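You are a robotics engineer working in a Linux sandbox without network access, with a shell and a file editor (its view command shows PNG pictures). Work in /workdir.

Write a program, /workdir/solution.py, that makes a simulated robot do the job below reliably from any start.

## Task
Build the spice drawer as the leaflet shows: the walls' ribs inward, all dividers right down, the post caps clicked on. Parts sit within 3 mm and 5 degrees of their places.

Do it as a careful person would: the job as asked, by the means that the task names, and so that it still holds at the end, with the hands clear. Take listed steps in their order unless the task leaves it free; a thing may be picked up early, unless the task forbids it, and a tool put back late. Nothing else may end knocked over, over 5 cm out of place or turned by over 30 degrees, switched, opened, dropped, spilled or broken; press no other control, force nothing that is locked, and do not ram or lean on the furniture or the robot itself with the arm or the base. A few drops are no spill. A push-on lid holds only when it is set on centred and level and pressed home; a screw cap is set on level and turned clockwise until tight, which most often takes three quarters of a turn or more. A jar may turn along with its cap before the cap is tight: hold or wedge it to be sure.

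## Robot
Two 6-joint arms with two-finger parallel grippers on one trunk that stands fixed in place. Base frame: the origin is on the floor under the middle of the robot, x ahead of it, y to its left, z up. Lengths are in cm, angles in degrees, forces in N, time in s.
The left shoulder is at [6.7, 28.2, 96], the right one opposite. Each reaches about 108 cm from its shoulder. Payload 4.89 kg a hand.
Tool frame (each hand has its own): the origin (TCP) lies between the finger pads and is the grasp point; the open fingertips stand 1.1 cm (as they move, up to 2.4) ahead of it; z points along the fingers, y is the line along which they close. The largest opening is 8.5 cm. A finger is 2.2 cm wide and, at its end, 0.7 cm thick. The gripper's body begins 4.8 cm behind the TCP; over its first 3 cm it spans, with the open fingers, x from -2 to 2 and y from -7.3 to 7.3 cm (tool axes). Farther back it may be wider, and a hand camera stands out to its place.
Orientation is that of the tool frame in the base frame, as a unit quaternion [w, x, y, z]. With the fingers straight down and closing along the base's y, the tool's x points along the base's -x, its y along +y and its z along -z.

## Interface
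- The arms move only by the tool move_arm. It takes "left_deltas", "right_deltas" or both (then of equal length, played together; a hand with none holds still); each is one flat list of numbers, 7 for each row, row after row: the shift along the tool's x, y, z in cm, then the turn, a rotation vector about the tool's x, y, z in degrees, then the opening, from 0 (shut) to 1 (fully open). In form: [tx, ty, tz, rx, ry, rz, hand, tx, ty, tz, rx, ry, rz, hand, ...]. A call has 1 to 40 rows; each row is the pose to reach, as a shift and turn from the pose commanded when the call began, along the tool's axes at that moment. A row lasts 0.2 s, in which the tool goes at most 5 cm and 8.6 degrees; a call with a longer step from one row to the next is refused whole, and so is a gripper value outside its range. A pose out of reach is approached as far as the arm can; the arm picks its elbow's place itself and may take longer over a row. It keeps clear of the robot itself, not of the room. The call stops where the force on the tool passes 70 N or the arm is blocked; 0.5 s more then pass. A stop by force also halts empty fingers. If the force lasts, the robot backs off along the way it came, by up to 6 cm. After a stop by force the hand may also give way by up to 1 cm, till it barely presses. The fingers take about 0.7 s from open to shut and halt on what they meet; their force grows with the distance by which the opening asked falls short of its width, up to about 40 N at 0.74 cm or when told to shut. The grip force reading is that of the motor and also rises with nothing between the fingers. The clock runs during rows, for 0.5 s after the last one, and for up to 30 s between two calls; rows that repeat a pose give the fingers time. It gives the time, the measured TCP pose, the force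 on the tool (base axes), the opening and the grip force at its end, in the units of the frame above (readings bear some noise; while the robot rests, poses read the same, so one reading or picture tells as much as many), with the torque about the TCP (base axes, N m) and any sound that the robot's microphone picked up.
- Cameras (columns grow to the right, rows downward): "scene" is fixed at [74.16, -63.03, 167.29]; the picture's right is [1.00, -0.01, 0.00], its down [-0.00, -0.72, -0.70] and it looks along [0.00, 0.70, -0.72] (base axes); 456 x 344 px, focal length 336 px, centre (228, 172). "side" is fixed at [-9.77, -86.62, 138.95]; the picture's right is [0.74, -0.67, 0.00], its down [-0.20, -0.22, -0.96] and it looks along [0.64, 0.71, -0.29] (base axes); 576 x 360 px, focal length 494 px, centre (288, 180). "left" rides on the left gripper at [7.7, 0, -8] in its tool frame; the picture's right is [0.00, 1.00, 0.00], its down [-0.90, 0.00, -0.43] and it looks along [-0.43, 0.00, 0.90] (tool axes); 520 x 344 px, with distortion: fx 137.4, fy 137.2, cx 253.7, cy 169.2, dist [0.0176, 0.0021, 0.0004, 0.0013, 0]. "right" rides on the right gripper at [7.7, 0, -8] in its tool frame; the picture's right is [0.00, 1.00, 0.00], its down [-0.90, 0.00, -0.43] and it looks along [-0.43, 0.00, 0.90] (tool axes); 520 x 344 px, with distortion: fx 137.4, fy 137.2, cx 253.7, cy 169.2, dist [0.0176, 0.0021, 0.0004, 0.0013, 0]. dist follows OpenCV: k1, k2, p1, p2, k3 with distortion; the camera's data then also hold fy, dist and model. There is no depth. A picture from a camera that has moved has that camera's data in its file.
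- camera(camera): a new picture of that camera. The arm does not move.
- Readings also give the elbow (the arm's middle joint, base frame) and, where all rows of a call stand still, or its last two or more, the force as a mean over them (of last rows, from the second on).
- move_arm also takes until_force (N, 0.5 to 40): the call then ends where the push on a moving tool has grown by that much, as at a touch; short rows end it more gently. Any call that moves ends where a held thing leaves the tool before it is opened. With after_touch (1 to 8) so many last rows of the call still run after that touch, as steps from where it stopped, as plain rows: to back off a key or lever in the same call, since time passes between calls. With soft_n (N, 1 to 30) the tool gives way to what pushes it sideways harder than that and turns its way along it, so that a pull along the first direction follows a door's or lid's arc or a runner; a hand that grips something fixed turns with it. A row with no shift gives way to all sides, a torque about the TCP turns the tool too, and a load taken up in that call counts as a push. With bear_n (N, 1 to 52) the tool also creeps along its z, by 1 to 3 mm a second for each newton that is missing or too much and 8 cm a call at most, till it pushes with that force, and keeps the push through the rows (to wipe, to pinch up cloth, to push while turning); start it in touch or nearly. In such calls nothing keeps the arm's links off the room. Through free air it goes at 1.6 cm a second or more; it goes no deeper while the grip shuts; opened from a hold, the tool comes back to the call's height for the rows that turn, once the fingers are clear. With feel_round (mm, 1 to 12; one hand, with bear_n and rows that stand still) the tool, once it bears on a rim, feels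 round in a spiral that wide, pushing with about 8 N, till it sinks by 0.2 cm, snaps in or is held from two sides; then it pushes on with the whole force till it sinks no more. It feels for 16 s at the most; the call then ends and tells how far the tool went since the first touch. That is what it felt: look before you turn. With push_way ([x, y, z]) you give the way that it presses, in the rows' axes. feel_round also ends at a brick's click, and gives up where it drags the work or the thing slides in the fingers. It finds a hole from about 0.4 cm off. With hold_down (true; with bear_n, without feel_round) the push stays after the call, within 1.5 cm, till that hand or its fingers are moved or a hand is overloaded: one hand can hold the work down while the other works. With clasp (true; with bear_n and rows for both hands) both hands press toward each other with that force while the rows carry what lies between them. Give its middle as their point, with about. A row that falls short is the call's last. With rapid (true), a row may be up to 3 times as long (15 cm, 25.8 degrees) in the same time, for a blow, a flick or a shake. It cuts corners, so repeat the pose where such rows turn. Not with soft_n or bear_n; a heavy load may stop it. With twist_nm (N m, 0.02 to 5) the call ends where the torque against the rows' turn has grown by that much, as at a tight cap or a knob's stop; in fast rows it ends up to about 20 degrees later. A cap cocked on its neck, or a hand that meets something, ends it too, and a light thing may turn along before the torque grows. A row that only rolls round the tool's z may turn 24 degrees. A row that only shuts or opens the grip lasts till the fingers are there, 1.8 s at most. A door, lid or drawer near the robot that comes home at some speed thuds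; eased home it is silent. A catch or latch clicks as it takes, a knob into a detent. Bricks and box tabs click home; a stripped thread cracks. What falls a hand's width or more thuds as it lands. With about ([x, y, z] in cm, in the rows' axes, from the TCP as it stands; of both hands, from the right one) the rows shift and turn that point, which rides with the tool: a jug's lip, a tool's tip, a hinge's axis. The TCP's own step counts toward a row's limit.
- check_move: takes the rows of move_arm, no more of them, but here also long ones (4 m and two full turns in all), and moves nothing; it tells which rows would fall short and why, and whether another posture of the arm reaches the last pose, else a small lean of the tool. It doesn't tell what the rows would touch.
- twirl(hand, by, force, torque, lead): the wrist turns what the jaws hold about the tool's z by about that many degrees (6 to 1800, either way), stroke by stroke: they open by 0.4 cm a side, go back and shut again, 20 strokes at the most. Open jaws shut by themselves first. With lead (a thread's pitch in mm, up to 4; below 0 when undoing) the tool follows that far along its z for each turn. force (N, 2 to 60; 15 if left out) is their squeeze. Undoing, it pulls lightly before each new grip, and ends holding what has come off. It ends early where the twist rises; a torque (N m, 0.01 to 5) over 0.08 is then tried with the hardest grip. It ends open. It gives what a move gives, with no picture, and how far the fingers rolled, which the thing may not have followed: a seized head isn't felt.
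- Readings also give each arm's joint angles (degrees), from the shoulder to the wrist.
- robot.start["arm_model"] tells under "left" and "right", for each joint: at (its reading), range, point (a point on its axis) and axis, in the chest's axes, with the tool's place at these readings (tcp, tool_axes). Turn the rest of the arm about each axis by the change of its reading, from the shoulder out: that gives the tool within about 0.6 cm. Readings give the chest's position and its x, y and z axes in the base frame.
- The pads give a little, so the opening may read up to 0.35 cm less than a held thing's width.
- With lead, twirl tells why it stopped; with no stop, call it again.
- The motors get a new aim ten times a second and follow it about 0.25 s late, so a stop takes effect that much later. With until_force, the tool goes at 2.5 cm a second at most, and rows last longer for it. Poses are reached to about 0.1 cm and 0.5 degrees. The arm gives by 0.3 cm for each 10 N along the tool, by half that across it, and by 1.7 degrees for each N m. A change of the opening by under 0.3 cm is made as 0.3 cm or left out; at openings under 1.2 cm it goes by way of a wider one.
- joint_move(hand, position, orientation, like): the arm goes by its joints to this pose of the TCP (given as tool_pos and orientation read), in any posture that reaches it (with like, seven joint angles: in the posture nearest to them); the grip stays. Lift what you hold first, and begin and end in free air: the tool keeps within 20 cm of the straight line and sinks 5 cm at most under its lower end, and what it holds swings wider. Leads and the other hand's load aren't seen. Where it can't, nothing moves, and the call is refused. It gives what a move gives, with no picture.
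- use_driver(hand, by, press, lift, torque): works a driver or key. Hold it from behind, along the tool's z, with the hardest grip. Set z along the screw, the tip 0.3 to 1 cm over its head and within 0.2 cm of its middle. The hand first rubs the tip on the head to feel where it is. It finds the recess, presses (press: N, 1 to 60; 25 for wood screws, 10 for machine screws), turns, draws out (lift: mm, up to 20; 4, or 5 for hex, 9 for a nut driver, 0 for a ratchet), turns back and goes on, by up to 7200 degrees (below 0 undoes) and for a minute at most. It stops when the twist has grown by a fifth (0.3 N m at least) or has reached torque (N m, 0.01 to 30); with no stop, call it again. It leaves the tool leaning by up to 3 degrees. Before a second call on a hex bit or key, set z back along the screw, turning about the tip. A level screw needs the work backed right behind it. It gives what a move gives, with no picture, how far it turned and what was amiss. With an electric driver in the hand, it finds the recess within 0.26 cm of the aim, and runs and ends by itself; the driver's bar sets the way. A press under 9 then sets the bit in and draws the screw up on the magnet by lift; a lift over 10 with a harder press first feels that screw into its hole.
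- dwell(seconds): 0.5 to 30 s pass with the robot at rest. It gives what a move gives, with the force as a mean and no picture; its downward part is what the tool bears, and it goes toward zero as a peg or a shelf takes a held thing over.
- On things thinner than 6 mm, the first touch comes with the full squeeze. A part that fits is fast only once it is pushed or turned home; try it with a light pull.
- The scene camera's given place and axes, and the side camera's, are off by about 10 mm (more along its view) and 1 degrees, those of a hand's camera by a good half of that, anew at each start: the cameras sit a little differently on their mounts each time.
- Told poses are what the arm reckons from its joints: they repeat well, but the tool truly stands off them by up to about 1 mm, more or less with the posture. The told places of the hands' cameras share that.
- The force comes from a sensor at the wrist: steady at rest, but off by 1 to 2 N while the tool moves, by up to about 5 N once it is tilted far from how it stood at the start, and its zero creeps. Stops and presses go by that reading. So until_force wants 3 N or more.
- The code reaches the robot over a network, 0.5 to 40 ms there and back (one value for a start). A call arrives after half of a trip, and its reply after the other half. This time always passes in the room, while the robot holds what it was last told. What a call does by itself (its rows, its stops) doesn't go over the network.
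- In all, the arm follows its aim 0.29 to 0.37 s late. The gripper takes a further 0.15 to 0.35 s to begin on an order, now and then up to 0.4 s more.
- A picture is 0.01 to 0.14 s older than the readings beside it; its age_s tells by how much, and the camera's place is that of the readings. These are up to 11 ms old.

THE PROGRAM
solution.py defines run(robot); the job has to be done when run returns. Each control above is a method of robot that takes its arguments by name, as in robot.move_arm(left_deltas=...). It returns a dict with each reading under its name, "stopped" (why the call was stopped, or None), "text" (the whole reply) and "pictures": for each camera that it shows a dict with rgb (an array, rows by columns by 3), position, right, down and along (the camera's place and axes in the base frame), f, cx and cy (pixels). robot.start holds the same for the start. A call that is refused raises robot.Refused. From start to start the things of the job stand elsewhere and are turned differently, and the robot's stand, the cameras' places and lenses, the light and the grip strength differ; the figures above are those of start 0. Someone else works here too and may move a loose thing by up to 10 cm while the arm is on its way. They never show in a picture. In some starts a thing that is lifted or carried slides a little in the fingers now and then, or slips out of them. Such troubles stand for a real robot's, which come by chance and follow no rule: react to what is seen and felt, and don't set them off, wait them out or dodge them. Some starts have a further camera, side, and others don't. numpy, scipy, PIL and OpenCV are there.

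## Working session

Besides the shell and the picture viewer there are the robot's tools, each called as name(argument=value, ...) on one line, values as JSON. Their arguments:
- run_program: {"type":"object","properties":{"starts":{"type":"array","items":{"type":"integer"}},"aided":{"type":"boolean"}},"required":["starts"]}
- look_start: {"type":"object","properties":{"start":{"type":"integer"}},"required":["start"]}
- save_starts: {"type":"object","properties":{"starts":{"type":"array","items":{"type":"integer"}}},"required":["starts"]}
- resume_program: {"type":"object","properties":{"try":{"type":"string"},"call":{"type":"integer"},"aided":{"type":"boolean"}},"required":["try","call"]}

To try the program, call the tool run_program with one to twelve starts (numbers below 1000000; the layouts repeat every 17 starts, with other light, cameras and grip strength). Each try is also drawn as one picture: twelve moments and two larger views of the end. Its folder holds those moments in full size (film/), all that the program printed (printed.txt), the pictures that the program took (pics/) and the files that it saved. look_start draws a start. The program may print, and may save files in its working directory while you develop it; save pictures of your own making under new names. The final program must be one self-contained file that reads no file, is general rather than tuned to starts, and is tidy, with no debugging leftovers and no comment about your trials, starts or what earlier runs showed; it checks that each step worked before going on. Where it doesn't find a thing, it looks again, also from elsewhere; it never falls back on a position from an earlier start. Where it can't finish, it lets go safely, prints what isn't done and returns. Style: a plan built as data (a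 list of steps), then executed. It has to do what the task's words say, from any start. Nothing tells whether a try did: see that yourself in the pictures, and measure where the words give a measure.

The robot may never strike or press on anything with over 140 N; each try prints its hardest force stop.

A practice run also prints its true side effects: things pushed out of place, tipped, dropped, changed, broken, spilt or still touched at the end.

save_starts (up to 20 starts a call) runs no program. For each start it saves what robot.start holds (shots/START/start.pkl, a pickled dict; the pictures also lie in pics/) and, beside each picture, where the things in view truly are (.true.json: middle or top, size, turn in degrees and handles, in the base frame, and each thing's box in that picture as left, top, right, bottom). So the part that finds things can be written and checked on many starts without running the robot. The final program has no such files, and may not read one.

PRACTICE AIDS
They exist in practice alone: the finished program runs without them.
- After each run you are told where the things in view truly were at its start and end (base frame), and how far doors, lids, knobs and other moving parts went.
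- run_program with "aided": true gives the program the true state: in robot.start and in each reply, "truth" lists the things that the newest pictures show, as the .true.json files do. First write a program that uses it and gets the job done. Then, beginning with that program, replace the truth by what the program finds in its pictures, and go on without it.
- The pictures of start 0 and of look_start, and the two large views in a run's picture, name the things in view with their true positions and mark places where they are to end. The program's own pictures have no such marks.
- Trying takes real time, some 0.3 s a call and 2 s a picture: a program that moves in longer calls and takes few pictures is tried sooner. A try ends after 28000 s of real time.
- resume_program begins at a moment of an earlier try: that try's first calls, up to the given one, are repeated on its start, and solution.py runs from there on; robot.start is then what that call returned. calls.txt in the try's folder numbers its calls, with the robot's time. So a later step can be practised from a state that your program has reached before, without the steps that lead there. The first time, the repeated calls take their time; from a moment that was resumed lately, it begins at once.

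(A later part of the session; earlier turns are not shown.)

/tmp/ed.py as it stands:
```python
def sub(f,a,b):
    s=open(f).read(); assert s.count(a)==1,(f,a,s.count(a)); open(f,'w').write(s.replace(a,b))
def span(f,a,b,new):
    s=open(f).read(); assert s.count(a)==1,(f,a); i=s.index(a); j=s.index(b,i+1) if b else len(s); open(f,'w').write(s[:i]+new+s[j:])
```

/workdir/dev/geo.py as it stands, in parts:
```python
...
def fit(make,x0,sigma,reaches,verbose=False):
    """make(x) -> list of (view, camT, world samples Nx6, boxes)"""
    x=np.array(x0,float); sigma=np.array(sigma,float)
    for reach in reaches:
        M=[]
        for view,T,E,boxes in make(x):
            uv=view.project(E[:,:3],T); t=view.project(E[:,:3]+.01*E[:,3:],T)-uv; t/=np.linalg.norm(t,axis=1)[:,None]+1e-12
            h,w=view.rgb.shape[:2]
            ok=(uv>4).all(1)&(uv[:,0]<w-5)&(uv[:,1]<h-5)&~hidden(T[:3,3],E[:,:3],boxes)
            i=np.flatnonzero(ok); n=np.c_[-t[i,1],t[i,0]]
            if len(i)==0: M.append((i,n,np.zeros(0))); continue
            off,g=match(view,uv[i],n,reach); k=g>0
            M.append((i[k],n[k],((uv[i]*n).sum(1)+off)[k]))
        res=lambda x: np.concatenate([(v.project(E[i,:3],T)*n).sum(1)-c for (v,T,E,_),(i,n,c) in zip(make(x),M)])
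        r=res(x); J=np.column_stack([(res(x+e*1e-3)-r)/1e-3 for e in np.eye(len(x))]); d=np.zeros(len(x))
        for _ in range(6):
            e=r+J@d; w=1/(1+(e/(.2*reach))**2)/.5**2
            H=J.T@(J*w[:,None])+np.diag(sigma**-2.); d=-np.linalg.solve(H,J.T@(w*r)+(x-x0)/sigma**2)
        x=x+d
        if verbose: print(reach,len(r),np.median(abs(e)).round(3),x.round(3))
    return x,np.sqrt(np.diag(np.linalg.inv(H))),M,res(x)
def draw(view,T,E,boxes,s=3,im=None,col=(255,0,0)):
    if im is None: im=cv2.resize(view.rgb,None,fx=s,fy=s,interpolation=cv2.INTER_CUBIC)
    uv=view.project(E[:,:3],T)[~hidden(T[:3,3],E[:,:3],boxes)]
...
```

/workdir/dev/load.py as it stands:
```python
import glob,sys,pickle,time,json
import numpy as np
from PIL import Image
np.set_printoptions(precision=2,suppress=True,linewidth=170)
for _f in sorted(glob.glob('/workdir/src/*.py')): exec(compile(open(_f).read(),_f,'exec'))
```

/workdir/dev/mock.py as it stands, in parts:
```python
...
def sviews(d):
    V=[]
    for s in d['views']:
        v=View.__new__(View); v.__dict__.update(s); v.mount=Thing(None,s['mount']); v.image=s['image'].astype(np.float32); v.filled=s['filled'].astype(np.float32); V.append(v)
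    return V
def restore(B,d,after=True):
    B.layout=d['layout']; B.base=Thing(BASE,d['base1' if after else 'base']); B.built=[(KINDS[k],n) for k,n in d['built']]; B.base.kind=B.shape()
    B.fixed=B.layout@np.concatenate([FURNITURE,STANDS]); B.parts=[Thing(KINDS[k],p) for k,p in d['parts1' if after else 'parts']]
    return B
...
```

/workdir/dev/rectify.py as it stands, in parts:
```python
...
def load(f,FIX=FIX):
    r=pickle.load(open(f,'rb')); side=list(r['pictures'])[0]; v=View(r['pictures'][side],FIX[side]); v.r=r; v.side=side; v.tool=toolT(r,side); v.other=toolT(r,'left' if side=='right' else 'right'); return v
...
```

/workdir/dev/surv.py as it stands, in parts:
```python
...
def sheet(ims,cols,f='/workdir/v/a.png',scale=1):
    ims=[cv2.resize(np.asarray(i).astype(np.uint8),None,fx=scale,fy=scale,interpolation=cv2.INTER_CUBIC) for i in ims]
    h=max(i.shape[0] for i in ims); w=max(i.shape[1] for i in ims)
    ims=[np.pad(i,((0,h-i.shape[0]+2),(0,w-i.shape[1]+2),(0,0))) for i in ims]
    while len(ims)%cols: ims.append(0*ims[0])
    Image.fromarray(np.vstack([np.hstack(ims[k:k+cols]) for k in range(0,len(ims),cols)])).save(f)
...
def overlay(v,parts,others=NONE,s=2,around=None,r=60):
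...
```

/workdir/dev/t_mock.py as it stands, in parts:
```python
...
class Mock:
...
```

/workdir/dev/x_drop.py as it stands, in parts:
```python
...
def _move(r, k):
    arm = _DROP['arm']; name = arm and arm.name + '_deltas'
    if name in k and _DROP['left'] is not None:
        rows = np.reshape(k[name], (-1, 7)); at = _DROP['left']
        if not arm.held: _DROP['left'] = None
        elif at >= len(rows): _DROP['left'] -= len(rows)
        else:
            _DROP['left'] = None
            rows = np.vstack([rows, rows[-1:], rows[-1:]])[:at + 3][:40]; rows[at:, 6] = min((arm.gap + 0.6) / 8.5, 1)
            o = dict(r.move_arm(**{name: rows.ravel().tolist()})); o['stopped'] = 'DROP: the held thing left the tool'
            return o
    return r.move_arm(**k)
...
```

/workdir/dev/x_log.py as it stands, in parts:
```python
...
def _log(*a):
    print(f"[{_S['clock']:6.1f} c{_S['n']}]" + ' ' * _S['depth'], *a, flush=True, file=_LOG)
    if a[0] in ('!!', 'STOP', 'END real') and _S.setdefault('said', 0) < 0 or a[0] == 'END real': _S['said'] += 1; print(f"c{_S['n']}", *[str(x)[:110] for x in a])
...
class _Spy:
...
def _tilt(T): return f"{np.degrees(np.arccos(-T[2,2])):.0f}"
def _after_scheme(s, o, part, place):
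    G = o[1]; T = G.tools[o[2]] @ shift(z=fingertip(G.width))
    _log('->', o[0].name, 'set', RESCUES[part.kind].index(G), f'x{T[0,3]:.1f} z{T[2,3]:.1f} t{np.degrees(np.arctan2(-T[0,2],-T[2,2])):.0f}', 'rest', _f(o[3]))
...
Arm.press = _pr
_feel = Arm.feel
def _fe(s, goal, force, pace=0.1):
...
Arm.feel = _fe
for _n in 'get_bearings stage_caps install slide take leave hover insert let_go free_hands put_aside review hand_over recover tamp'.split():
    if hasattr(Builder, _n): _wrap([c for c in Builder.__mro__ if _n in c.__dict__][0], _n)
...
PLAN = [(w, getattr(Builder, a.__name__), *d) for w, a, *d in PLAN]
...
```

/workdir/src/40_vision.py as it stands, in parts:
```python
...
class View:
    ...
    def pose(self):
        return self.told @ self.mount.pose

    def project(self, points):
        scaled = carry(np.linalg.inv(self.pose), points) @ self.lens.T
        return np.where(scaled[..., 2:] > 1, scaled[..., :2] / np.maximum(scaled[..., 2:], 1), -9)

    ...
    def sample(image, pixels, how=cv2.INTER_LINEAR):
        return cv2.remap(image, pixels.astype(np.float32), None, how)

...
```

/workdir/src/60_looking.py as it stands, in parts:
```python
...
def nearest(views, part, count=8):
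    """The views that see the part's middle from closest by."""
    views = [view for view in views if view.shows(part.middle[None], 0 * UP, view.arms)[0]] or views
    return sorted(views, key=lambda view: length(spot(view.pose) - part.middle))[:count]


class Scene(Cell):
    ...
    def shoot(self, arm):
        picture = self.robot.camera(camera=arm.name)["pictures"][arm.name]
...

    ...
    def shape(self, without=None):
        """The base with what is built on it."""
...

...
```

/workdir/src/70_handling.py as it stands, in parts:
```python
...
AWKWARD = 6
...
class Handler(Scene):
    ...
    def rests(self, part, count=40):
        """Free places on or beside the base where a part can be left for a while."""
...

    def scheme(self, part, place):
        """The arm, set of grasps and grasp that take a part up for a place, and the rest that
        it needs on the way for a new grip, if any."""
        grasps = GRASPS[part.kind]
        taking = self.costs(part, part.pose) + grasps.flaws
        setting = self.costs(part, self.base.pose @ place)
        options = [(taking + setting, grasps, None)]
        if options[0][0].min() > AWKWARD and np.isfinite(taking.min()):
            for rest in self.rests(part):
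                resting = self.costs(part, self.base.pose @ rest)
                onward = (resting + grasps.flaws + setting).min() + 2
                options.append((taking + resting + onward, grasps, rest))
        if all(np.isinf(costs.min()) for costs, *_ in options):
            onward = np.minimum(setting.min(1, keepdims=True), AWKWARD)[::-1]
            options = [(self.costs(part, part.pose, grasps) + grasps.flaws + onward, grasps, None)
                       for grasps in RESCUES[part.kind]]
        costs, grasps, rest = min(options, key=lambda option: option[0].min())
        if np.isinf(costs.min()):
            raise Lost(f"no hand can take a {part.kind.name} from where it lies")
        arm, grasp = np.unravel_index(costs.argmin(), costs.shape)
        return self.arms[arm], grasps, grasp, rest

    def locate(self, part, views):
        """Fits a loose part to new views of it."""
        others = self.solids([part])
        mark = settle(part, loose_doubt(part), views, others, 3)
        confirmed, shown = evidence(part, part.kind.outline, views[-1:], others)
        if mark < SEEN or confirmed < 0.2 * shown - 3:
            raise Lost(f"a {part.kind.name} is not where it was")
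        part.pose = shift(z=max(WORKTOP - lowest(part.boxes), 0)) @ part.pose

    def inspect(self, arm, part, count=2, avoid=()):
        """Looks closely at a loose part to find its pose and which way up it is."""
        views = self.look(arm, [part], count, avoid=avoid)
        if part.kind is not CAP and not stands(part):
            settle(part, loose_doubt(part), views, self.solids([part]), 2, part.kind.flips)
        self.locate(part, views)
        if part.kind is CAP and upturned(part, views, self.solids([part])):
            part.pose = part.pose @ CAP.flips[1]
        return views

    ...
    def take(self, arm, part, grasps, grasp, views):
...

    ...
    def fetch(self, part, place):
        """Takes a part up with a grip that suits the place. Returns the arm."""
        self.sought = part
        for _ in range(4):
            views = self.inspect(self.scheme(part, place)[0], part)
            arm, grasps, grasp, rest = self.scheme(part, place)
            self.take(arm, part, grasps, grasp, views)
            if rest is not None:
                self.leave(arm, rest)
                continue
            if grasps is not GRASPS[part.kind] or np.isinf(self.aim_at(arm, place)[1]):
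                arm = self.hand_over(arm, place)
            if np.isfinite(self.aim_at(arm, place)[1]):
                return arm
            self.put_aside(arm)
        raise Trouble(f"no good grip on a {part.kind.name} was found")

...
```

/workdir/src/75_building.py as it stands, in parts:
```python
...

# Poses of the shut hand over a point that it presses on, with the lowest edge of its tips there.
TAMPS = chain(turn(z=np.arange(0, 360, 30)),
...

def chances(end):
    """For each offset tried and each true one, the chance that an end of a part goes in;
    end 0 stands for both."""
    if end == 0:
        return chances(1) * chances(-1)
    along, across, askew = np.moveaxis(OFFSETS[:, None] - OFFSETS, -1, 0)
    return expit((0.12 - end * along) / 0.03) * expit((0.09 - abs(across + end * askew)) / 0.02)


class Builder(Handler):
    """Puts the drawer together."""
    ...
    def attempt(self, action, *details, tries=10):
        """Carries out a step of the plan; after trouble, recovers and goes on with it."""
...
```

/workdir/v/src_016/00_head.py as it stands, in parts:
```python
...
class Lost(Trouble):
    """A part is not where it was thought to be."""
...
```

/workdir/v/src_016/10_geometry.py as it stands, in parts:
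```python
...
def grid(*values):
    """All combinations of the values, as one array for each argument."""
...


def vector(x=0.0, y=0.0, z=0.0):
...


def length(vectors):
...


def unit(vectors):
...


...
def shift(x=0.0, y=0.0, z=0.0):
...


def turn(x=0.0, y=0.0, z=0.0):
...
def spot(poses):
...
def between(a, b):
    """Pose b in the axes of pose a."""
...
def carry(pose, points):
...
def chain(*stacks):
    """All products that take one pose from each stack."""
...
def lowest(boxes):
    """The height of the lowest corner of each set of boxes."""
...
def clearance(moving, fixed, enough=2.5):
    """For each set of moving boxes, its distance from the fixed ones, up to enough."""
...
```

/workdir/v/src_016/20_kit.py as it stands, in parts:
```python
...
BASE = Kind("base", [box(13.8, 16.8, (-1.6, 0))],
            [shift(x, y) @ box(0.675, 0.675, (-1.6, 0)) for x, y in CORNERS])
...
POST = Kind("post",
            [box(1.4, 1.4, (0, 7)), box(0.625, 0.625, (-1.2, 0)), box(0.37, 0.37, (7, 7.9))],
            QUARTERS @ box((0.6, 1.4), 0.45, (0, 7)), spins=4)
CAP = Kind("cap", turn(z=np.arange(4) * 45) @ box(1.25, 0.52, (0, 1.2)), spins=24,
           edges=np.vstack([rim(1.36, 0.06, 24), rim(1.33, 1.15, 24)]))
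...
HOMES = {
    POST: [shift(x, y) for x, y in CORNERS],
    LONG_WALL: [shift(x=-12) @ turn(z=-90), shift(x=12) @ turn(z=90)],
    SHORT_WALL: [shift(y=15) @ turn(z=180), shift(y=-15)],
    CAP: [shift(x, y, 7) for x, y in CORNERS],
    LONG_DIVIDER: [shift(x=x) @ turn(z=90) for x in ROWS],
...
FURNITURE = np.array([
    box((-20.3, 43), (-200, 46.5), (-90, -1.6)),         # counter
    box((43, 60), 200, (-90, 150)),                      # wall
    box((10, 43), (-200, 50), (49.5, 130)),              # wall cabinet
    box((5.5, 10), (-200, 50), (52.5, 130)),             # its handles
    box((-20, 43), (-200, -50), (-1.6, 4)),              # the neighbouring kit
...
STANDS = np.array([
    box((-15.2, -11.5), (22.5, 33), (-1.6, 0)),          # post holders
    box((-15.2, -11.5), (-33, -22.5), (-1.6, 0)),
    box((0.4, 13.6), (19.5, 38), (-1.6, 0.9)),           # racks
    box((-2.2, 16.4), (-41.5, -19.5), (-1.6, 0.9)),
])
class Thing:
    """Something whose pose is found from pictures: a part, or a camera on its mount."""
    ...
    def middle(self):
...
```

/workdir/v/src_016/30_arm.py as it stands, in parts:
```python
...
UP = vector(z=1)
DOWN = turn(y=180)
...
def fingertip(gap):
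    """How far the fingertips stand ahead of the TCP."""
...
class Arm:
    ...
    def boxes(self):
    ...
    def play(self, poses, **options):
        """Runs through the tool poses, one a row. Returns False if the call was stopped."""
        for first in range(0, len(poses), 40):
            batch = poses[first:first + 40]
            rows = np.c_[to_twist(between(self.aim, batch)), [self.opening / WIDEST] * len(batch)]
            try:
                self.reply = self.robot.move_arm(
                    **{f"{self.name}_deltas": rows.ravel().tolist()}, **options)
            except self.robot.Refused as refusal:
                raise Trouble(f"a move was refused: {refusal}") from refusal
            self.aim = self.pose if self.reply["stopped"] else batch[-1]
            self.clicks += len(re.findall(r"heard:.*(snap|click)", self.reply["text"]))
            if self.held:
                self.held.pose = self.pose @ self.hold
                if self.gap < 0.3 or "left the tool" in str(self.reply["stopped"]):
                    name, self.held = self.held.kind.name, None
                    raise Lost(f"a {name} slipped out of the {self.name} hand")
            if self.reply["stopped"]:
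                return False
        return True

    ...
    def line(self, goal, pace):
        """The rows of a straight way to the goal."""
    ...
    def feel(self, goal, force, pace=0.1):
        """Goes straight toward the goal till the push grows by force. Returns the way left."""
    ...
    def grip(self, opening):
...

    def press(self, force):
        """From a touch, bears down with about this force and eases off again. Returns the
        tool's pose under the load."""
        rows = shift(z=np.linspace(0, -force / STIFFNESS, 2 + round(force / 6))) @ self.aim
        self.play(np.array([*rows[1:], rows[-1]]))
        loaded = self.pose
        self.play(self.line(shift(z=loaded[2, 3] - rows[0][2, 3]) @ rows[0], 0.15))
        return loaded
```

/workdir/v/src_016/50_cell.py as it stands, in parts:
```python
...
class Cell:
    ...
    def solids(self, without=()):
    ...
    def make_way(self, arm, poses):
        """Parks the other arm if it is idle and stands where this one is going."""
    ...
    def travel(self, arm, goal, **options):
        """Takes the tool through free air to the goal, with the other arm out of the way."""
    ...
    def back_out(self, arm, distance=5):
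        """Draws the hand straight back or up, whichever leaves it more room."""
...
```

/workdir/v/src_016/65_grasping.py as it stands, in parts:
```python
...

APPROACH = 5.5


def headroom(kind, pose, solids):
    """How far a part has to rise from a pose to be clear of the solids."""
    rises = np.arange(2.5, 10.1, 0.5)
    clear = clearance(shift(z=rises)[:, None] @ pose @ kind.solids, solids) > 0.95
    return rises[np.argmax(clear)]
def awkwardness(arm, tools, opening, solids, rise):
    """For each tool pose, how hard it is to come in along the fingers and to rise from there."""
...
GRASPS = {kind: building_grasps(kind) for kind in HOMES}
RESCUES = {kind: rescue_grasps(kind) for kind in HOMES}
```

```bash
cd /workdir; for d in runs/017_*; do echo == $d; grep -E '!!|DROP|thud' $d/log.txt | sed -E 's/ +/ /g; s/the held thing left the tool//; s/slipped out of the//' | cut -c1-110 | awk '{printf "%s | ", $0} END{print ""}' | sed -E 's/\[ ?[0-9.]+ (c[0-9]+)\]/\1/g'; done
```

```text
== runs/017_start118
c72 !! Lost a cap is not where it was | c262 SOUND ['heard: thud'] | c262 STOP DROP:  [[73.81, 19.87, 112.86]] | c262 !! Lost a long wall  left hand | c435 STOP DROP:  [[78.73, -16.4, 109.13]] | c435 !! Lost a short wall  right hand | c639 STOP DROP:  [[66.17, -31.47, 105.71]] | c639 !! Lost a cap  right hand | c861 SOUND ['heard: thud'] | c861 STOP DROP:  [[76.76, -25.93, 110.04]] | c861 !! Lost a cross divider  right hand | c951 STOP DROP:  [[70.21, -9.9, 105.07]] | c951 !! Lost a cross divider  right hand | c1056 STOP DROP:  [[77.96, -24.54, 108.8]] | c1056 !! Lost a cross divider  right hand | c1102 !! Lost no hand can take a cross divider from where it lies | c1144 !! Lost no hand can take a cross divider from where it lies | c1184 !! Lost no hand can take a cross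 divider from where it lies | 
== runs/017_start119
c201 !! Lost a post  right hand | c290 STOP DROP:  [[80.39, 40.44, 110.29]] | c290 !! Lost a long wall  left hand | c381 !! Lost a long wall is not where it was | c426 !! Lost no hand can take a long wall from where it lies | c468 !! Lost no hand can take a long wall from where it lies | 
== runs/017_start120
c357 STOP DROP:  [[87.85, -41.24, 106.26]] | c357 !! Lost a short wall  right hand | c403 !! Lost no hand can take a short wall from where it lies | c443 !! Lost no hand can take a short wall from where it lies | c483 !! Lost no hand can take a short wall from where it lies | 
== runs/017_start121
c193 STOP DROP:  [[82.79, -13.63, 103.35]] | c193 !! Lost a post  right hand | c239 !! Lost a post is missing | c279 !! Lost no hand can take a post from where it lies | c319 !! Lost no hand can take a post from where it lies | 
== runs/017_start122
c102 STOP DROP:  [[77.09, 5.75, 106.94]] | c102 !! Lost a post  right hand | c197 STOP DROP:  [[80.32, 29.89, 110.77]] | c197 !! Lost a post  left hand | c298 !! Lost a post is missing | c343 !! Lost a post is missing | c385 !! Lost no hand can take a post from where it lies | c431 !! Lost a post is not where it was | 
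== runs/017_start123
c93 !! Lost a post is not where it was | c262 STOP DROP:  [[66.43, 4.8, 108.61]] | c262 !! Lost a long wall  left hand | c310 !! Lost no hand can take a long wall from where it lies | c352 !! Lost no hand can take a long wall from where it lies | c463 STOP DROP:  [[70.26, 38.27, 110.69]] | c463 !! Lost a long wall  left hand | c464 SOUND ['heard: thud'] | c508 !! Lost a long wall is missing | c546 !! Lost a long wall is missing | c588 !! Lost a long wall is missing | 
== runs/017_start124
c58 STOP DROP:  [[71.98, -2.56, 98.06]] | c58 !! Lost a cap  right hand | c220 STOP DROP:  [[63.72, -20.96, 101.22]] | c220 !! Lost a post  left hand | c223 SOUND ['heard: thud, thud'] | c266 !! Lost a post is missing | c306 !! Lost a post is missing | c346 !! Lost no hand can take a post from where it lies | 
== runs/017_start125
c57 !! Lost the left hand missed its grip | c164 STOP DROP:  [[65.24, 8.1, 100.74]] | c164 !! Lost a post  left hand | c169 SOUND ['heard: thud, thud'] | c295 !! Lost a post is missing | c341 !! Lost a post is missing | c383 !! Lost a post is missing | c423 !! Lost a post is missing | 
```

```bash
cd /workdir; export OMP_NUM_THREADS=1 OPENBLAS_NUM_THREADS=1; cat > dev/t_pic.py <<'P'
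# crop the 3 nearest survey views round a point: t_pic.py dump x y z ...
exec(open('/workdir/dev/mock.py').read())
ims=[]
A=sys.argv[1:]
for k in range(0,len(A),4):
    d=pickle.load(open(f'/workdir/runs/{A[k]}.pkl','rb')); V=sviews(d); c=np.array(A[k+1:k+4],float); B=restore(Builder(Mock(0)),d)
    t=Thing(CAP,shift(*c)); ps=[p for p in B.parts if length(p.middle-c)<3]
    for p in ps: print(A[k],p.kind.name,p.middle,'up',p.pose[2,:3],'low',lowest(p.boxes).round(2))
    for v in nearest(V,t,4): ims.append(overlay(v,ps if len(ims)%2 else [],B.solids(ps),2,c,75))
sheet(ims,4)
P
python dev/t_pic.py 017_start119/s0468 84.4 40.4 93.9 017_start120/s0483 89.2 -43.4 93.9 017_start118/s1184 83.9 -25.9 93.4 017_start121/s0319 86.4 -16.3 92.4
```

```text
017_start119/s0468 long wall [84.43 40.46 93.56] up [-0.  1.  0.] low 93.09
017_start120/s0483 short wall [ 89.24 -43.39  93.59] up [-0.    1.    0.02] low 93.12
017_start118/s1184 cross divider [ 83.8  -25.91  93.36] up [-0.01  0.99 -0.12] low 92.64
```

View /workdir/v/a.png

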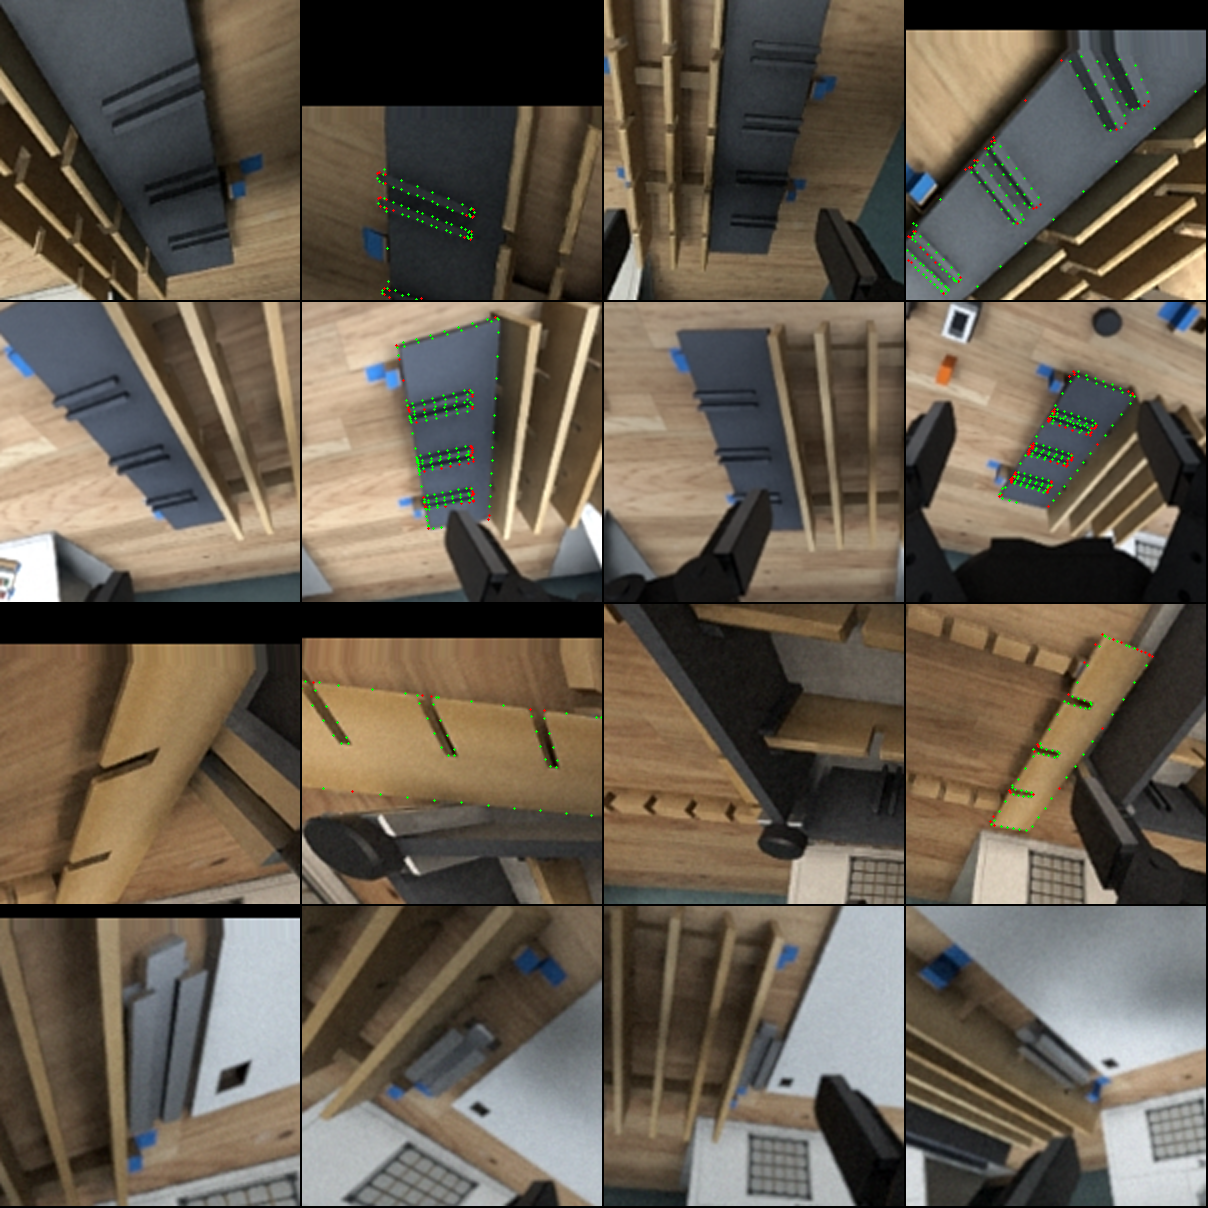

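```bash
cd /workdir; grep -B7 -A6 "c220\]" runs/017_start124/log.txt | cut -c1-170 | tail -16; echo; grep -B7 -A6 "c164\]" runs/017_start125/log.txt | cut -c1-170| tail -16;  sed -n '219,226p' runs/017_start124/calls.txt | cut -c1-250; sed -n '163,171p' runs/017_start125/calls.txt | cut -c1-250; grep -B14 -A1 "c463\]" runs/017_start123/log.txt | cut -c1-170 | head -20
```

```text
[ 422.2 c213]   inspected [-13.6 -24.5  -0.1  -0.3  -0.1   0.2] up [ 0. -0.  1.]
[ 422.2 c213]  scheme post@[ 63.75 -21.41  92.47] [12. 15.  0.]
[ 422.2 c213]   -> left set 0 x0.3 z3.9 t-15 rest None
[ 422.2 c213]  take left post@[ 63.75 -21.41  92.47] <<run_path>.Grasps object at 0x7f1d61dbc590> 24 [v,v]
[ 430.7 c216]   locate [ 0.01  0.   -0.01  0.06  0.18 -0.28] q 0.53 [ 56.89 102.  ]
[ 436.6 c219]   gap 2.79 44.7 F [1.1, 0.2, 1.5]
[ 439.3 c220]   STOP DROP: the held thing left the tool [[63.72, -20.96, 101.22]]
[ 439.3 c220]   !! Lost a post slipped out of the left hand
[ 439.3 c220] recover
[ 439.3 c220]  free_hands
[ 449.5 c223]  SOUND ['heard: thud, thud']
[ 513.2 c266]  review <20>
[ 513.2 c266]   built post 3 [ 0.57  0.05 -0.05]
[ 513.2 c266]   built post 2 [ 0.53  0.07 -0.1 ]
[ 513.2 c266]   built post 1 [ 0.52  0.03 -0.07]
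[ 513.2 c266]  take_stock <20>

[ 294.0 c149]  take left post@[63.78 24.07 92.44] <<run_path>.Grasps object at 0x7f0184a7c590> 25 [v,v]
[ 303.8 c152]   locate [-0.02  0.    0.02 -0.06  0.05 -0.23] q 0.47 [ 46.34 104.  ]
[ 309.4 c155]   gap 2.8 46.9 F [0.5, 0.1, 0.5]
[ 311.3 c156]  insert left [-12.  15.   0.]
[ 311.3 c156]   hover left [-12.  15.   0.]
[ 326.3 c163]    measure 3 part [-0.04  0.07  0.19  1.07 -0.27 -0.23] base [-0.02 -0.02  0.01] q 0.49 0.70 rel [-12.02  15.06   2.73]
[ 329.3 c164]   STOP DROP: the held thing left the tool [[65.24, 8.1, 100.74]]
[ 329.3 c164]   !! Lost a post slipped out of the left hand
[ 329.3 c164] recover
[ 329.3 c164]  free_hands
[ 346.7 c169]  SOUND ['heard: thud, thud']
[ 410.0 c212]  review <20>
[ 410.0 c212]  take_stock <20>
[ 410.0 c212]   stock ['post'] [('cap', [-5.0, 5.0, 0.0, 0.1, 0.0, 60.0]), ('post', [-13.5, -31.0, -0.2, -0.2, 0.0, -0.1]), ('post', [-8.2, -29.1, -0.6, -0.0, 0.0, 80.3])
[ 410.0 c212] install post [0,1,2,3]
[ 410.0 c212]  scheme post@[ 69.1  -35.99  92.01] [-12. -15.   0.]
219 436.6 s move_arm
220 439.3 s move_arm
221 442.8 s move_arm
222 447.7 s move_arm
223 449.5 s move_arm
224 453.0 s move_arm
225 453.0 s camera
226 455.1 s move_arm
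163 326.3 s camera
164 329.3 s move_arm
165 332.8 s move_arm
166 336.3 s move_arm
167 340.2 s move_arm
168 344.4 s move_arm
169 346.7 s move_arm
170 350.6 s move_arm
171 350.6 s camera
[ 951.0 c449]  let_go left
[ 956.2 c452] install long wall [1]
[ 956.2 c452]  scheme long wall@[84.36 38.84 91.56] [12.  0.  0.]
[ 956.2 c452]   -> left set 0 x0.0 z4.1 t-0 rest [6. 6. 0.]
[ 956.2 c452]  inspect left long wall@[84.36 38.84 91.56]
[ 966.4 c456]   locate [ 0.01 -0.11 -0.07 -0.42 -0.23  0.08] q 0.57 [36.83 55.  ]
[ 966.4 c456]   inspected [ 7.  35.8 -1.1 -0.4 -0.1  0. ] up [ 0.   -0.01  1.  ]
[ 966.4 c456]  scheme long wall@[84.37 38.73 91.49] [12.  0.  0.]
[ 966.4 c456]   -> left set 0 x0.0 z4.1 t-0 rest [6. 6. 0.]
[ 966.4 c456]  take left long wall@[84.37 38.73 91.49] <<run_path>.Grasps object at 0x7fedd138cf50> 45 [v,v]
[ 973.6 c458]   locate [-0.01 -0.01  0.07 -0.4   0.23 -0.04] q 0.63 [26.17 35.  ]
[ 979.3 c461]   gap 0.8 35.4 F [-0.7, 3.3, 0.8]
[ 981.4 c462]  leave left [6. 6. 0.]
[ 981.4 c462]   hover left [6. 6. 0.]
[ 988.5 c463]    STOP DROP: the held thing left the tool [[70.26, 38.27, 110.69]]
[ 988.5 c463]    !! Lost a long wall slipped out of the left hand
[ 988.5 c463] recover
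[ 988.5 c463]  free_hands
[ 991.6 c464]   SOUND ['heard: thud']
```

```bash
cd /workdir; python - <<'P'
exec(open('/tmp/ed.py').read())
f='src/65_grasping.py'
sub(f,'''APPROACH = 5.5
''','''APPROACH = 5.5

# Poses of the shut hand over a point that it presses on, with the lowest edge of its tips there.
TAMPS = chain(turn(z=np.arange(0, 360, 30)),
              [turn(y=tilt) @ shift(x=-np.sign(tilt)) for tilt in range(-45, 46, 15)],
              DOWN @ shift(z=-fingertip(0)))
''')
f='src/75_building.py'
span(f,'# Poses of the shut hand','\ndef chances','')
f='src/70_handling.py'
span(f,'    def scheme(','    def locate(','''    def scheme(self, part, place):
        """The arm, set of grasps and grasp that take a part up for a place, and the rest that
        it needs on the way for a new grip, if any. Where no hand can take it, the nearer arm
        comes with no grasps."""
        grasps = GRASPS[part.kind]
        taking = self.costs(part, part.pose) + grasps.flaws
        setting = self.costs(part, self.base.pose @ place)
        options = [(taking + setting, grasps, None)]
        if options[0][0].min() > AWKWARD and np.isfinite(taking.min()):
            for rest in self.rests(part):
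                resting = self.costs(part, self.base.pose @ rest)
                onward = (resting + grasps.flaws + setting).min() + 2
                options.append((taking + resting + onward, grasps, rest))
        if all(np.isinf(costs.min()) for costs, *_ in options):
            onward = np.minimum(setting.min(1, keepdims=True), AWKWARD)[::-1]
            options = [(self.costs(part, part.pose, grasps) + grasps.flaws + onward, grasps, None)
                       for grasps in RESCUES[part.kind]]
        costs, grasps, rest = min(options, key=lambda option: option[0].min())
        if np.isinf(costs.min()):
            return self.arms[int(part.middle[1] < 0)], None, None, None
        arm, grasp = np.unravel_index(costs.argmin(), costs.shape)
        return self.arms[arm], grasps, grasp, rest

    def escapes(self, part):
        """Level shifts that are open to a part and end where it can be gripped, short ones first."""
        solids = self.solids([part])
        distance, heading = grid((3, 5, 8, 12, 16), range(0, 360, 30))
        for k in np.argsort(distance, kind="stable"):
            way = spot(turn(z=heading[k]) @ shift(x=distance[k]))
            poses = shift(*np.linspace(0, way, 9).T) @ shift(z=0.3) @ part.pose
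            room = clearance(poses[:, None] @ part.kind.solids, solids)
            x, y, _ = spot(between(self.layout, shift(*(part.middle + way))))
            if room.min() > min(room[0], 0) - 0.15 and x > -15 and y < 42:
                end = shift(*(0.8 * way)) @ part.pose
                if any(np.isfinite(self.costs(part, end, one).min()) for one in RESCUES[part.kind]):
                    yield way

    def drag(self, part):
        """Bears on a wedged part with a shut hand and draws it to where it can be gripped."""
        solids, body = self.solids([part]), part.boxes[0]
        upmost = np.argmax(abs(unit(body[:3, :3].T)[:, 2]))
        crown = spot(body) + body[:3, upmost] * np.sign(body[2, upmost])
        tools = shift(*crown) @ shift(z=0.3) @ TAMPS
        for way in self.escapes(part):
            costs = np.array([sum(awkwardness(arm, shift(*(share * way)) @ tools, 0, solids, 3)
                                  for share in (0, 0.5, 1)) for arm in self.arms])
            costs += 12 * (1 + tools[:, 2, 2])
            if np.isfinite(costs.min()):
                break
        else:
            raise Lost(f"no hand can take a {part.kind.name} from where it lies")
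        arm, best = np.unravel_index(costs.argmin(), costs.shape)
        arm, tool = self.arms[arm], tools[best]
        arm.grip(0)
        self.travel(arm, tool @ shift(z=-3))
        self.make_way(arm, (shift(*way) @ tool)[None])
        arm.feel(tool @ shift(z=1.2), 4)
        if arm.reply["stopped"]:
            arm.wipe(way, 7)
            part.pose = shift(*way) @ part.pose
        self.back_out(arm, 3)

''')
span(f,'        for _ in range(4):\n            views = self.inspect(self.scheme','            if rest is not None:','''        for _ in range(6):
            views = self.inspect(self.scheme(part, place)[0], part)
            arm, grasps, grasp, rest = self.scheme(part, place)
            if not grasps:
                self.drag(part)
                continue
            self.take(arm, part, grasps, grasp, views)
''')
f='src/30_arm.py'
sub(f,'''    def press(self, force):''','''    def wipe(self, way, force):
        """From a touch, goes a level way while it bears down with this force."""
        rows = self.line(shift(*way) @ self.aim, 0.08)
        self.play(np.array([self.aim] * 3 + [*rows]), bear_n=force,
                  push_way=(-UP @ self.aim[:3, :3]).tolist())
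        self.aim = self.pose

    def press(self, force):''')
f='dev/x_log.py'
sub(f,"    G = o[1]; T =","    if not o[1]: return _log('-> no grasp')\n    G = o[1]; T =")
sub(f,"recover tamp'","recover tamp drag'")
sub(f,"_feel = Arm.feel","""_wipe = Arm.wipe
def _wi(s, way, f):
    p = spot(s.pose); _wipe(s, way, f); _log('wipe', s.name, way, 'went', spot(s.pose) - p, 'tilt', _tilt(s.pose), 'F', s.reply[s.name + '_wrist_force'])
Arm.wipe = _wi
_feel = Arm.feel""")
f='dev/x_drop.py'
sub(f,"arm.gap + 0.6","arm.gap + (1.6 if arm.held.kind is POST else 0.7)")
P
cat > dev/x_res.py <<'P'
# resume harness: restores the builder from a survey dump (v/resume.txt: dump, first plan step, number of steps)
def run(robot):
    name, first, count = open('/workdir/v/resume.txt').read().split(); d = pickle.load(open(f'/workdir/runs/{name}.pkl', 'rb')); K = {k.name: k for k in HOMES}
    spy = _Spy(robot); B = Builder(spy)
    B.layout = d['layout']; B.base = Thing(BASE, d['base1']); B.built = [(K[k], n) for k, n in d['built']]; B.base.kind = B.shape(); B.due = list(B.built)
    B.fixed = B.layout @ np.concatenate([FURNITURE, STANDS]); B.parts = [Thing(K[k], p) for k, p in d['parts1']]
    for a, v in zip(B.arms, (d['views'][0], d['views'][-1])): a.mount.pose = v['mount']; B.shoot(a)
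    try:
        for _, action, *details in PLAN[int(first):int(first) + int(count)]: B.attempt(action, *details, tries=3)
    except Trouble as e: print('FAILED', e)
    _log('END real', round(time.time() - _T0))
P
cat > /tmp/res.sh <<'P'
#!/bin/bash
cd /workdir; echo "$@" > v/resume.txt; python - "$@" <<'Q'
import sys,pickle,base64,zlib
d=pickle.load(open(f'/workdir/runs/{sys.argv[1]}.pkl','rb')); d['views']=[dict(mount=d['views'][k]['mount']) for k in (0,-1)]; d['truth']=None
s=open('/workdir/dev/x_res.py').read()
s=s.replace("name, first, count = open('/workdir/v/resume.txt').read().split(); d = pickle.load(open(f'/workdir/runs/{name}.pkl', 'rb'))",f"first, count = {sys.argv[2]}, {sys.argv[3]}; d = pickle.loads({pickle.dumps(d)!r})")
open('/tmp/x_res.py','w').write(s)
Q
./build.sh dev/x_log.py /tmp/x_res.py
P
chmod +x /tmp/res.sh; /tmp/res.sh 017_start119/s0426 5 1; tail -3 runs/017_start119/calls.txt; sed -n 424,428p runs/017_start119/calls.txt
```

```text
2053 solution.py
466 942.4 s move_arm
467 942.4 s camera
468 947.9 s move_arm
424 851.5 s move_arm
425 851.5 s camera
426 856.4 s move_arm
427 889.7 s move_arm
428 889.8 s camera
```

resume_program(try="017_start119", call=426, aided=true)

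```text
start 119: the program ran to its end; ended at 1144 s after 125 calls; force stops 0; side effects: none; picture: runs/018_start119/film.png
truly, at the start (base frame, cm): corner post middle [64.7, 28.4, 95.5], turned -40.0 degrees; corner post middle [62.5, -12.4, 95.5], turned -6.0 degrees; corner post middle [63.8, 39.0, 95.9], turned -90.0 degrees; corner post middle [63.8, -23.0, 95.9], turned -90.0 degrees; long wall middle [84.3, 40.6, 95.1], turned 0.0 degrees; short wall middle [84.3, -28.3, 95.1], turned 180.0 degrees; long wall middle [84.3, 44.2, 95.1], turned 0.0 degrees; short wall middle [84.3, -31.9, 95.1], turned 180.0 degrees; long divider middle [84.3, 29.5, 94.1], turned 0.0 degrees; long divider middle [84.3, 33.1, 94.1], turned 0.0 degrees; long divider middle [84.3, 36.7, 94.1], turned 0.0 degrees; cross divider middle [84.3, -13.5, 94.1], turned 0.0 degrees; cross divider middle [84.3, -17.1, 94.1], turned 0.0 degrees; cross divider middle [84.3, -20.7, 94.1], turned 0.0 degrees; cross divider middle [84.3, -24.3, 94.1], turned 0.0 degrees; post cap middle [65.9, 51.6, 91.6], turned 171.0 degrees
truly, at the end (base frame, cm): corner post middle [83.9, 23.0, 95.9], turned -1.0 degrees; corner post middle [59.9, 23.0, 95.9], turned 0.0 degrees; corner post middle [59.9, -7.0, 95.9], turned -88.0 degrees; corner post middle [83.9, -7.0, 95.9], turned 90.0 degrees; long wall middle [83.5, 7.9, 96.1], turned 90.0 degrees; short wall middle [84.3, -28.3, 95.1], turned 180.0 degrees; long wall middle [60.2, 8.1, 96.1], turned -90.0 degrees; short wall middle [84.3, -31.9, 95.1], turned 180.0 degrees; long divider middle [84.3, 29.5, 94.1], turned 0.0 degrees; long divider middle [84.3, 33.1, 94.1], turned 0.0 degrees; long divider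 middle [84.4, 36.5, 94.1], turned 0.0 degrees; cross divider middle [84.6, -13.6, 94.1], turned 0.0 degrees; cross divider middle [84.3, -17.3, 94.1], turned 0.0 degrees; cross divider middle [84.3, -20.7, 94.1], turned 0.0 degrees; cross divider middle [84.3, -24.3, 94.1], turned 0.0 degrees; post cap middle [65.9, 51.6, 91.6], turned 171.0 degrees
c125 END real 729
```

```bash
cd /workdir; grep -v "built \|stock \[" runs/018_start119/log.txt | cut -c1-190 | head -50
```

```text
[   0.0 c2] install long wall [1]
[   0.0 c2]  scheme long wall@[84.45 43.96 93.55] [12.  0.  0.]
[   0.0 c2]   -> no grasp
[   0.0 c2]  inspect left long wall@[84.45 43.96 93.55]
[ 863.6 c6]   locate [ 0.   -0.   -0.   -0.02  0.01 -0.  ] q 0.62 [21.93 36.  ]
[ 863.6 c6]   inspected [ 7.1 35.9  0.9 90.   0.  -0.1] up [-0.  1. -0.]
[ 863.6 c6]  scheme long wall@[84.38 44.   93.54] [12.  0.  0.]
[ 863.6 c6]   -> no grasp
[ 863.6 c6]  drag long wall@[84.38 44.   93.54]
[ 866.6 c7]   gap 0.0 37.1 F [0.0, 0.9, -0.3]
[ 876.6 c9]   feel 4 left 0.92 F [-0.7, 0.4, 1.9] T [-0.06, -0.07, -0.01] miss [0.02 0.03 0.92]
[ 880.1 c10]   wipe left [1.5 2.6 0. ] went [ 1.47  2.59 -0.02] tilt 0 F [-1.7, -1.7, 7.6]
[ 882.6 c11]  scheme long wall@[85.88 46.6  93.54] [12.  0.  0.]
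[ 882.6 c11]   -> left set 3 x0.0 z3.5 t-29 rest None
[ 882.6 c11]  inspect left long wall@[85.88 46.6  93.54]
[ 888.0 c15]   locate [ 0.22  0.8   0.12  8.65 -0.03  0.33] q 0.29 [16.55 53.  ]
[ 888.0 c15]   inspected [  7.6  37.8  -0.5   0.5 -95.8 151.3] up [ 0.01 -0.9   0.43]
[ 888.0 c15]  scheme long wall@[84.95 45.89 92.13] [12.  0.  0.]
[ 888.0 c15]   -> left set 3 x0.0 z3.5 t-29 rest None
[ 888.0 c15]  take left long wall@[84.95 45.89 92.13] <<run_path>.Grasps object at 0x7f1085aef050> 38 [v,v]
[ 898.6 c18]   locate [-0.    0.14 -0.04 -0.01  0.02  0.04] q 0.29 [ 5.52 44.  ]
[ 898.6 c18]   !! Lost a long wall is not where it was
[ 898.6 c18] recover
[ 898.6 c18]  free_hands
[ 973.4 c64]  review <20>
[ 973.4 c64]  take_stock <20>
[ 973.4 c64] install long wall [1]
[ 973.4 c64]  scheme long wall@[85.07 44.91 93.54] [12.  0.  0.]
[ 973.4 c64]   -> no grasp
[ 973.4 c64]  inspect left long wall@[85.07 44.91 93.54]
[1008.6 c68]   locate [ 0.   -0.   -0.   -0.01 -0.    0.  ] q 0.55 [33.48 52.  ]
[1008.6 c68]   inspected [ 7.8 36.8  1.  90.  -0.1 -0.4] up [-0.  1.  0.]
[1008.6 c68]  scheme long wall@[85.13 44.88 93.57] [12.  0.  0.]
[1008.6 c68]   -> no grasp
[1008.6 c68]  drag long wall@[85.13 44.88 93.57]
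[1011.8 c69]   gap 0.0 39.4 F [0.1, 0.7, -0.7]
[1019.3 c71]   feel 4 left 0.91 F [-0.3, 0.1, 2.1] T [-0.02, -0.13, -0.01] miss [0.01 0.02 0.91]
[1022.8 c72]   wipe left [2.6 1.5 0. ] went [ 2.59  1.42 -0.03] tilt 0 F [-1.6, -1.3, 4.8]
[1025.3 c73]  scheme long wall@[87.73 46.38 93.57] [12.  0.  0.]
[1025.3 c73]   -> left set 3 x0.0 z3.5 t-29 rest None
[1025.3 c73]  inspect left long wall@[87.73 46.38 93.57]
[1030.7 c77]   locate [-0. -0. -0. -0.  0.  0.] q 0.62 [43.68 62.  ]
[1030.7 c77]   inspected [10.4 38.1  1.  90.2  0.1  0. ] up [-0.  1. -0.]
[1030.7 c77]  scheme long wall@[87.71 46.22 93.57] [12.  0.  0.]
[1030.7 c77]   -> left set 3 x0.0 z3.5 t-29 rest None
[1030.7 c77]  take left long wall@[87.71 46.22 93.57] <<run_path>.Grasps object at 0x7f1085aef050> 192 [v,v]
[1038.0 c80]   locate [-0.01  0.02 -0.08  0.01 -0.1  -0.08] q 0.56 [21.28 46.  ]
[1044.0 c83]   gap 6.96 48.5 F [0.2, 0.0, 0.9]
[1045.9 c84]  hand_over left [12.  0.  0.]
[1045.9 c84]   meeting left [12.  0.  0.]
```

```bash
cd /workdir; cat dev/t_mock.py; export OMP_NUM_THREADS=1; cat > dev/t_tmp.py <<'P'
exec(open('/workdir/dev/mock.py').read())
ims=[]
for f in ('016_start112','016_start113'):
  d=pickle.load(open(sorted(glob.glob(f'/workdir/runs/{f}/s0*.pkl'))[-1],'rb')); V=sviews(d); L=d['layout']
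  for sgn in (1,-1):
    xs=np.arange(-19,20,1/8); ys=sgn*np.arange(15,46,1/8)
    P=carry(L,vector(xs[:,None],ys,-1.6+2.1))
    t=Thing(CAP,L@shift(5,30*sgn,0)); S=[v.sample(v.image,v.project(P)) for v in nearest(V,t,5)]
    im=np.median(S,0).clip(0,255).astype(np.uint8).copy()
    for k in range(0,len(xs),40): im[k,:8]=(255,0,0)
    for k in range(0,len(ys),40): im[:8,k]=(255,0,0)
    ims.append(im)
sheet(ims,4,scale=1.3)
P
python dev/t_tmp.py
```

```text
__name__='x'; exec(open('/workdir/dev/t_plan.py').read())
import traceback
class Mock:
    Refused=KeyError
    def __init__(s,n):
        s.start=pickle.load(open(f'/workdir/shots/{n}/start.pkl','rb')); s.T={a:Arm(s,a).pose for a in('left','right')}; s.t=0; s.B=None; s.width=0
    def move_arm(s,**k):
        a='left' if 'left_deltas' in k else 'right'; r=np.array(k[a+'_deltas']).reshape(-1,7); P=s.T[a]@from_twist(r[:,:6])
        d=to_twist(between(np.array([s.T[a],*P[:-1]]),P)); assert length(d[:,:3]).max()<5 and length(d[:,3:]).max()<8.6,d
        s.T[a]=P[-1]; s.t+=.2*len(r)+.5; q=Rotation.from_matrix(P[-1][:3,:3]).as_quat()
        return {a+'_tool_pos':spot(P[-1]),a+'_orientation':np.roll(q,1),a+'_finger_gap':r[-1,6]*8.5 or s.width,'stopped':None,'clock':s.t,'text':'heard: snap'}
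    def camera(s,camera):
        p=dict(s.start['pictures'][camera]); C=s.T[camera]@CAMERA
        p.update(right=C[:3,0],down=C[:3,1],along=C[:3,2],position=spot(C)); return {'pictures':{camera:p}}
class MB(Builder):
    def get_bearings(s):
        S=scene(s.n); s.base,s.layout,s.fixed,s.parts=S.base,S.layout,S.fixed,S.parts
        for p in s.parts: p.pose=shift(z=max(91-lowest(p.boxes),0))@p.pose
        for a in s.arms: s.park(a); s.shoot(a)
    def locate(s,*a): pass
    def measure(s,part,doubt,views,*a):
        if len(views)<2: s.notes.append(f'1view:{part.kind.name}')
        return 1
    def find_frame(s,*a): pass
    def clasp(s,arm,tool,width): s.robot.width=width; super().clasp(arm,tool,width)
    def route(s,arm,goal,count):
        t=time.time(); r=super().route(arm,goal,count); s.rt+=time.time()-t
        if r is not None: s.counts[count]=s.counts.get(count,0)+1
        elif count>0: s.counts[-count]=s.counts.get(-count,0)+1
        return r
for arg in sys.argv[1:]:
    n,seed=map(int,(arg+':0').split(':')[:2]); B=MB(Mock(n)); B.n=n; B.random=np.random.default_rng(seed); B.notes=[]; B.counts={}; B.rt=0; t=time.time()
    try:
        for w,a,*d in PLAN: getattr(B,a.__name__)(*d)
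    except Trouble as e:
        B.notes.append(f'FAIL {w}: {e} {[f.name for f in traceback.extract_tb(e.__traceback__)][1:]}')
        tb=e.__traceback__
        while tb.tb_next: tb=tb.tb_next
        L=tb.tb_frame.f_locals
        if 'goal' in L and 'arm' in L: B.notes.append(f"from {spot(L['arm'].aim)} to {spot(L['goal'])} room {B.room(L['arm'],np.array([L['arm'].aim,L['goal']]))} alone {B.room(L['arm'],np.array([L['arm'].aim,L['goal']]),True)} other {spot(B.other(L['arm']).aim)}")
    print(arg,'robot',round(B.robot.t),'cpu',round(time.time()-t),'route',round(B.rt),B.counts,B.notes,flush=True)
```

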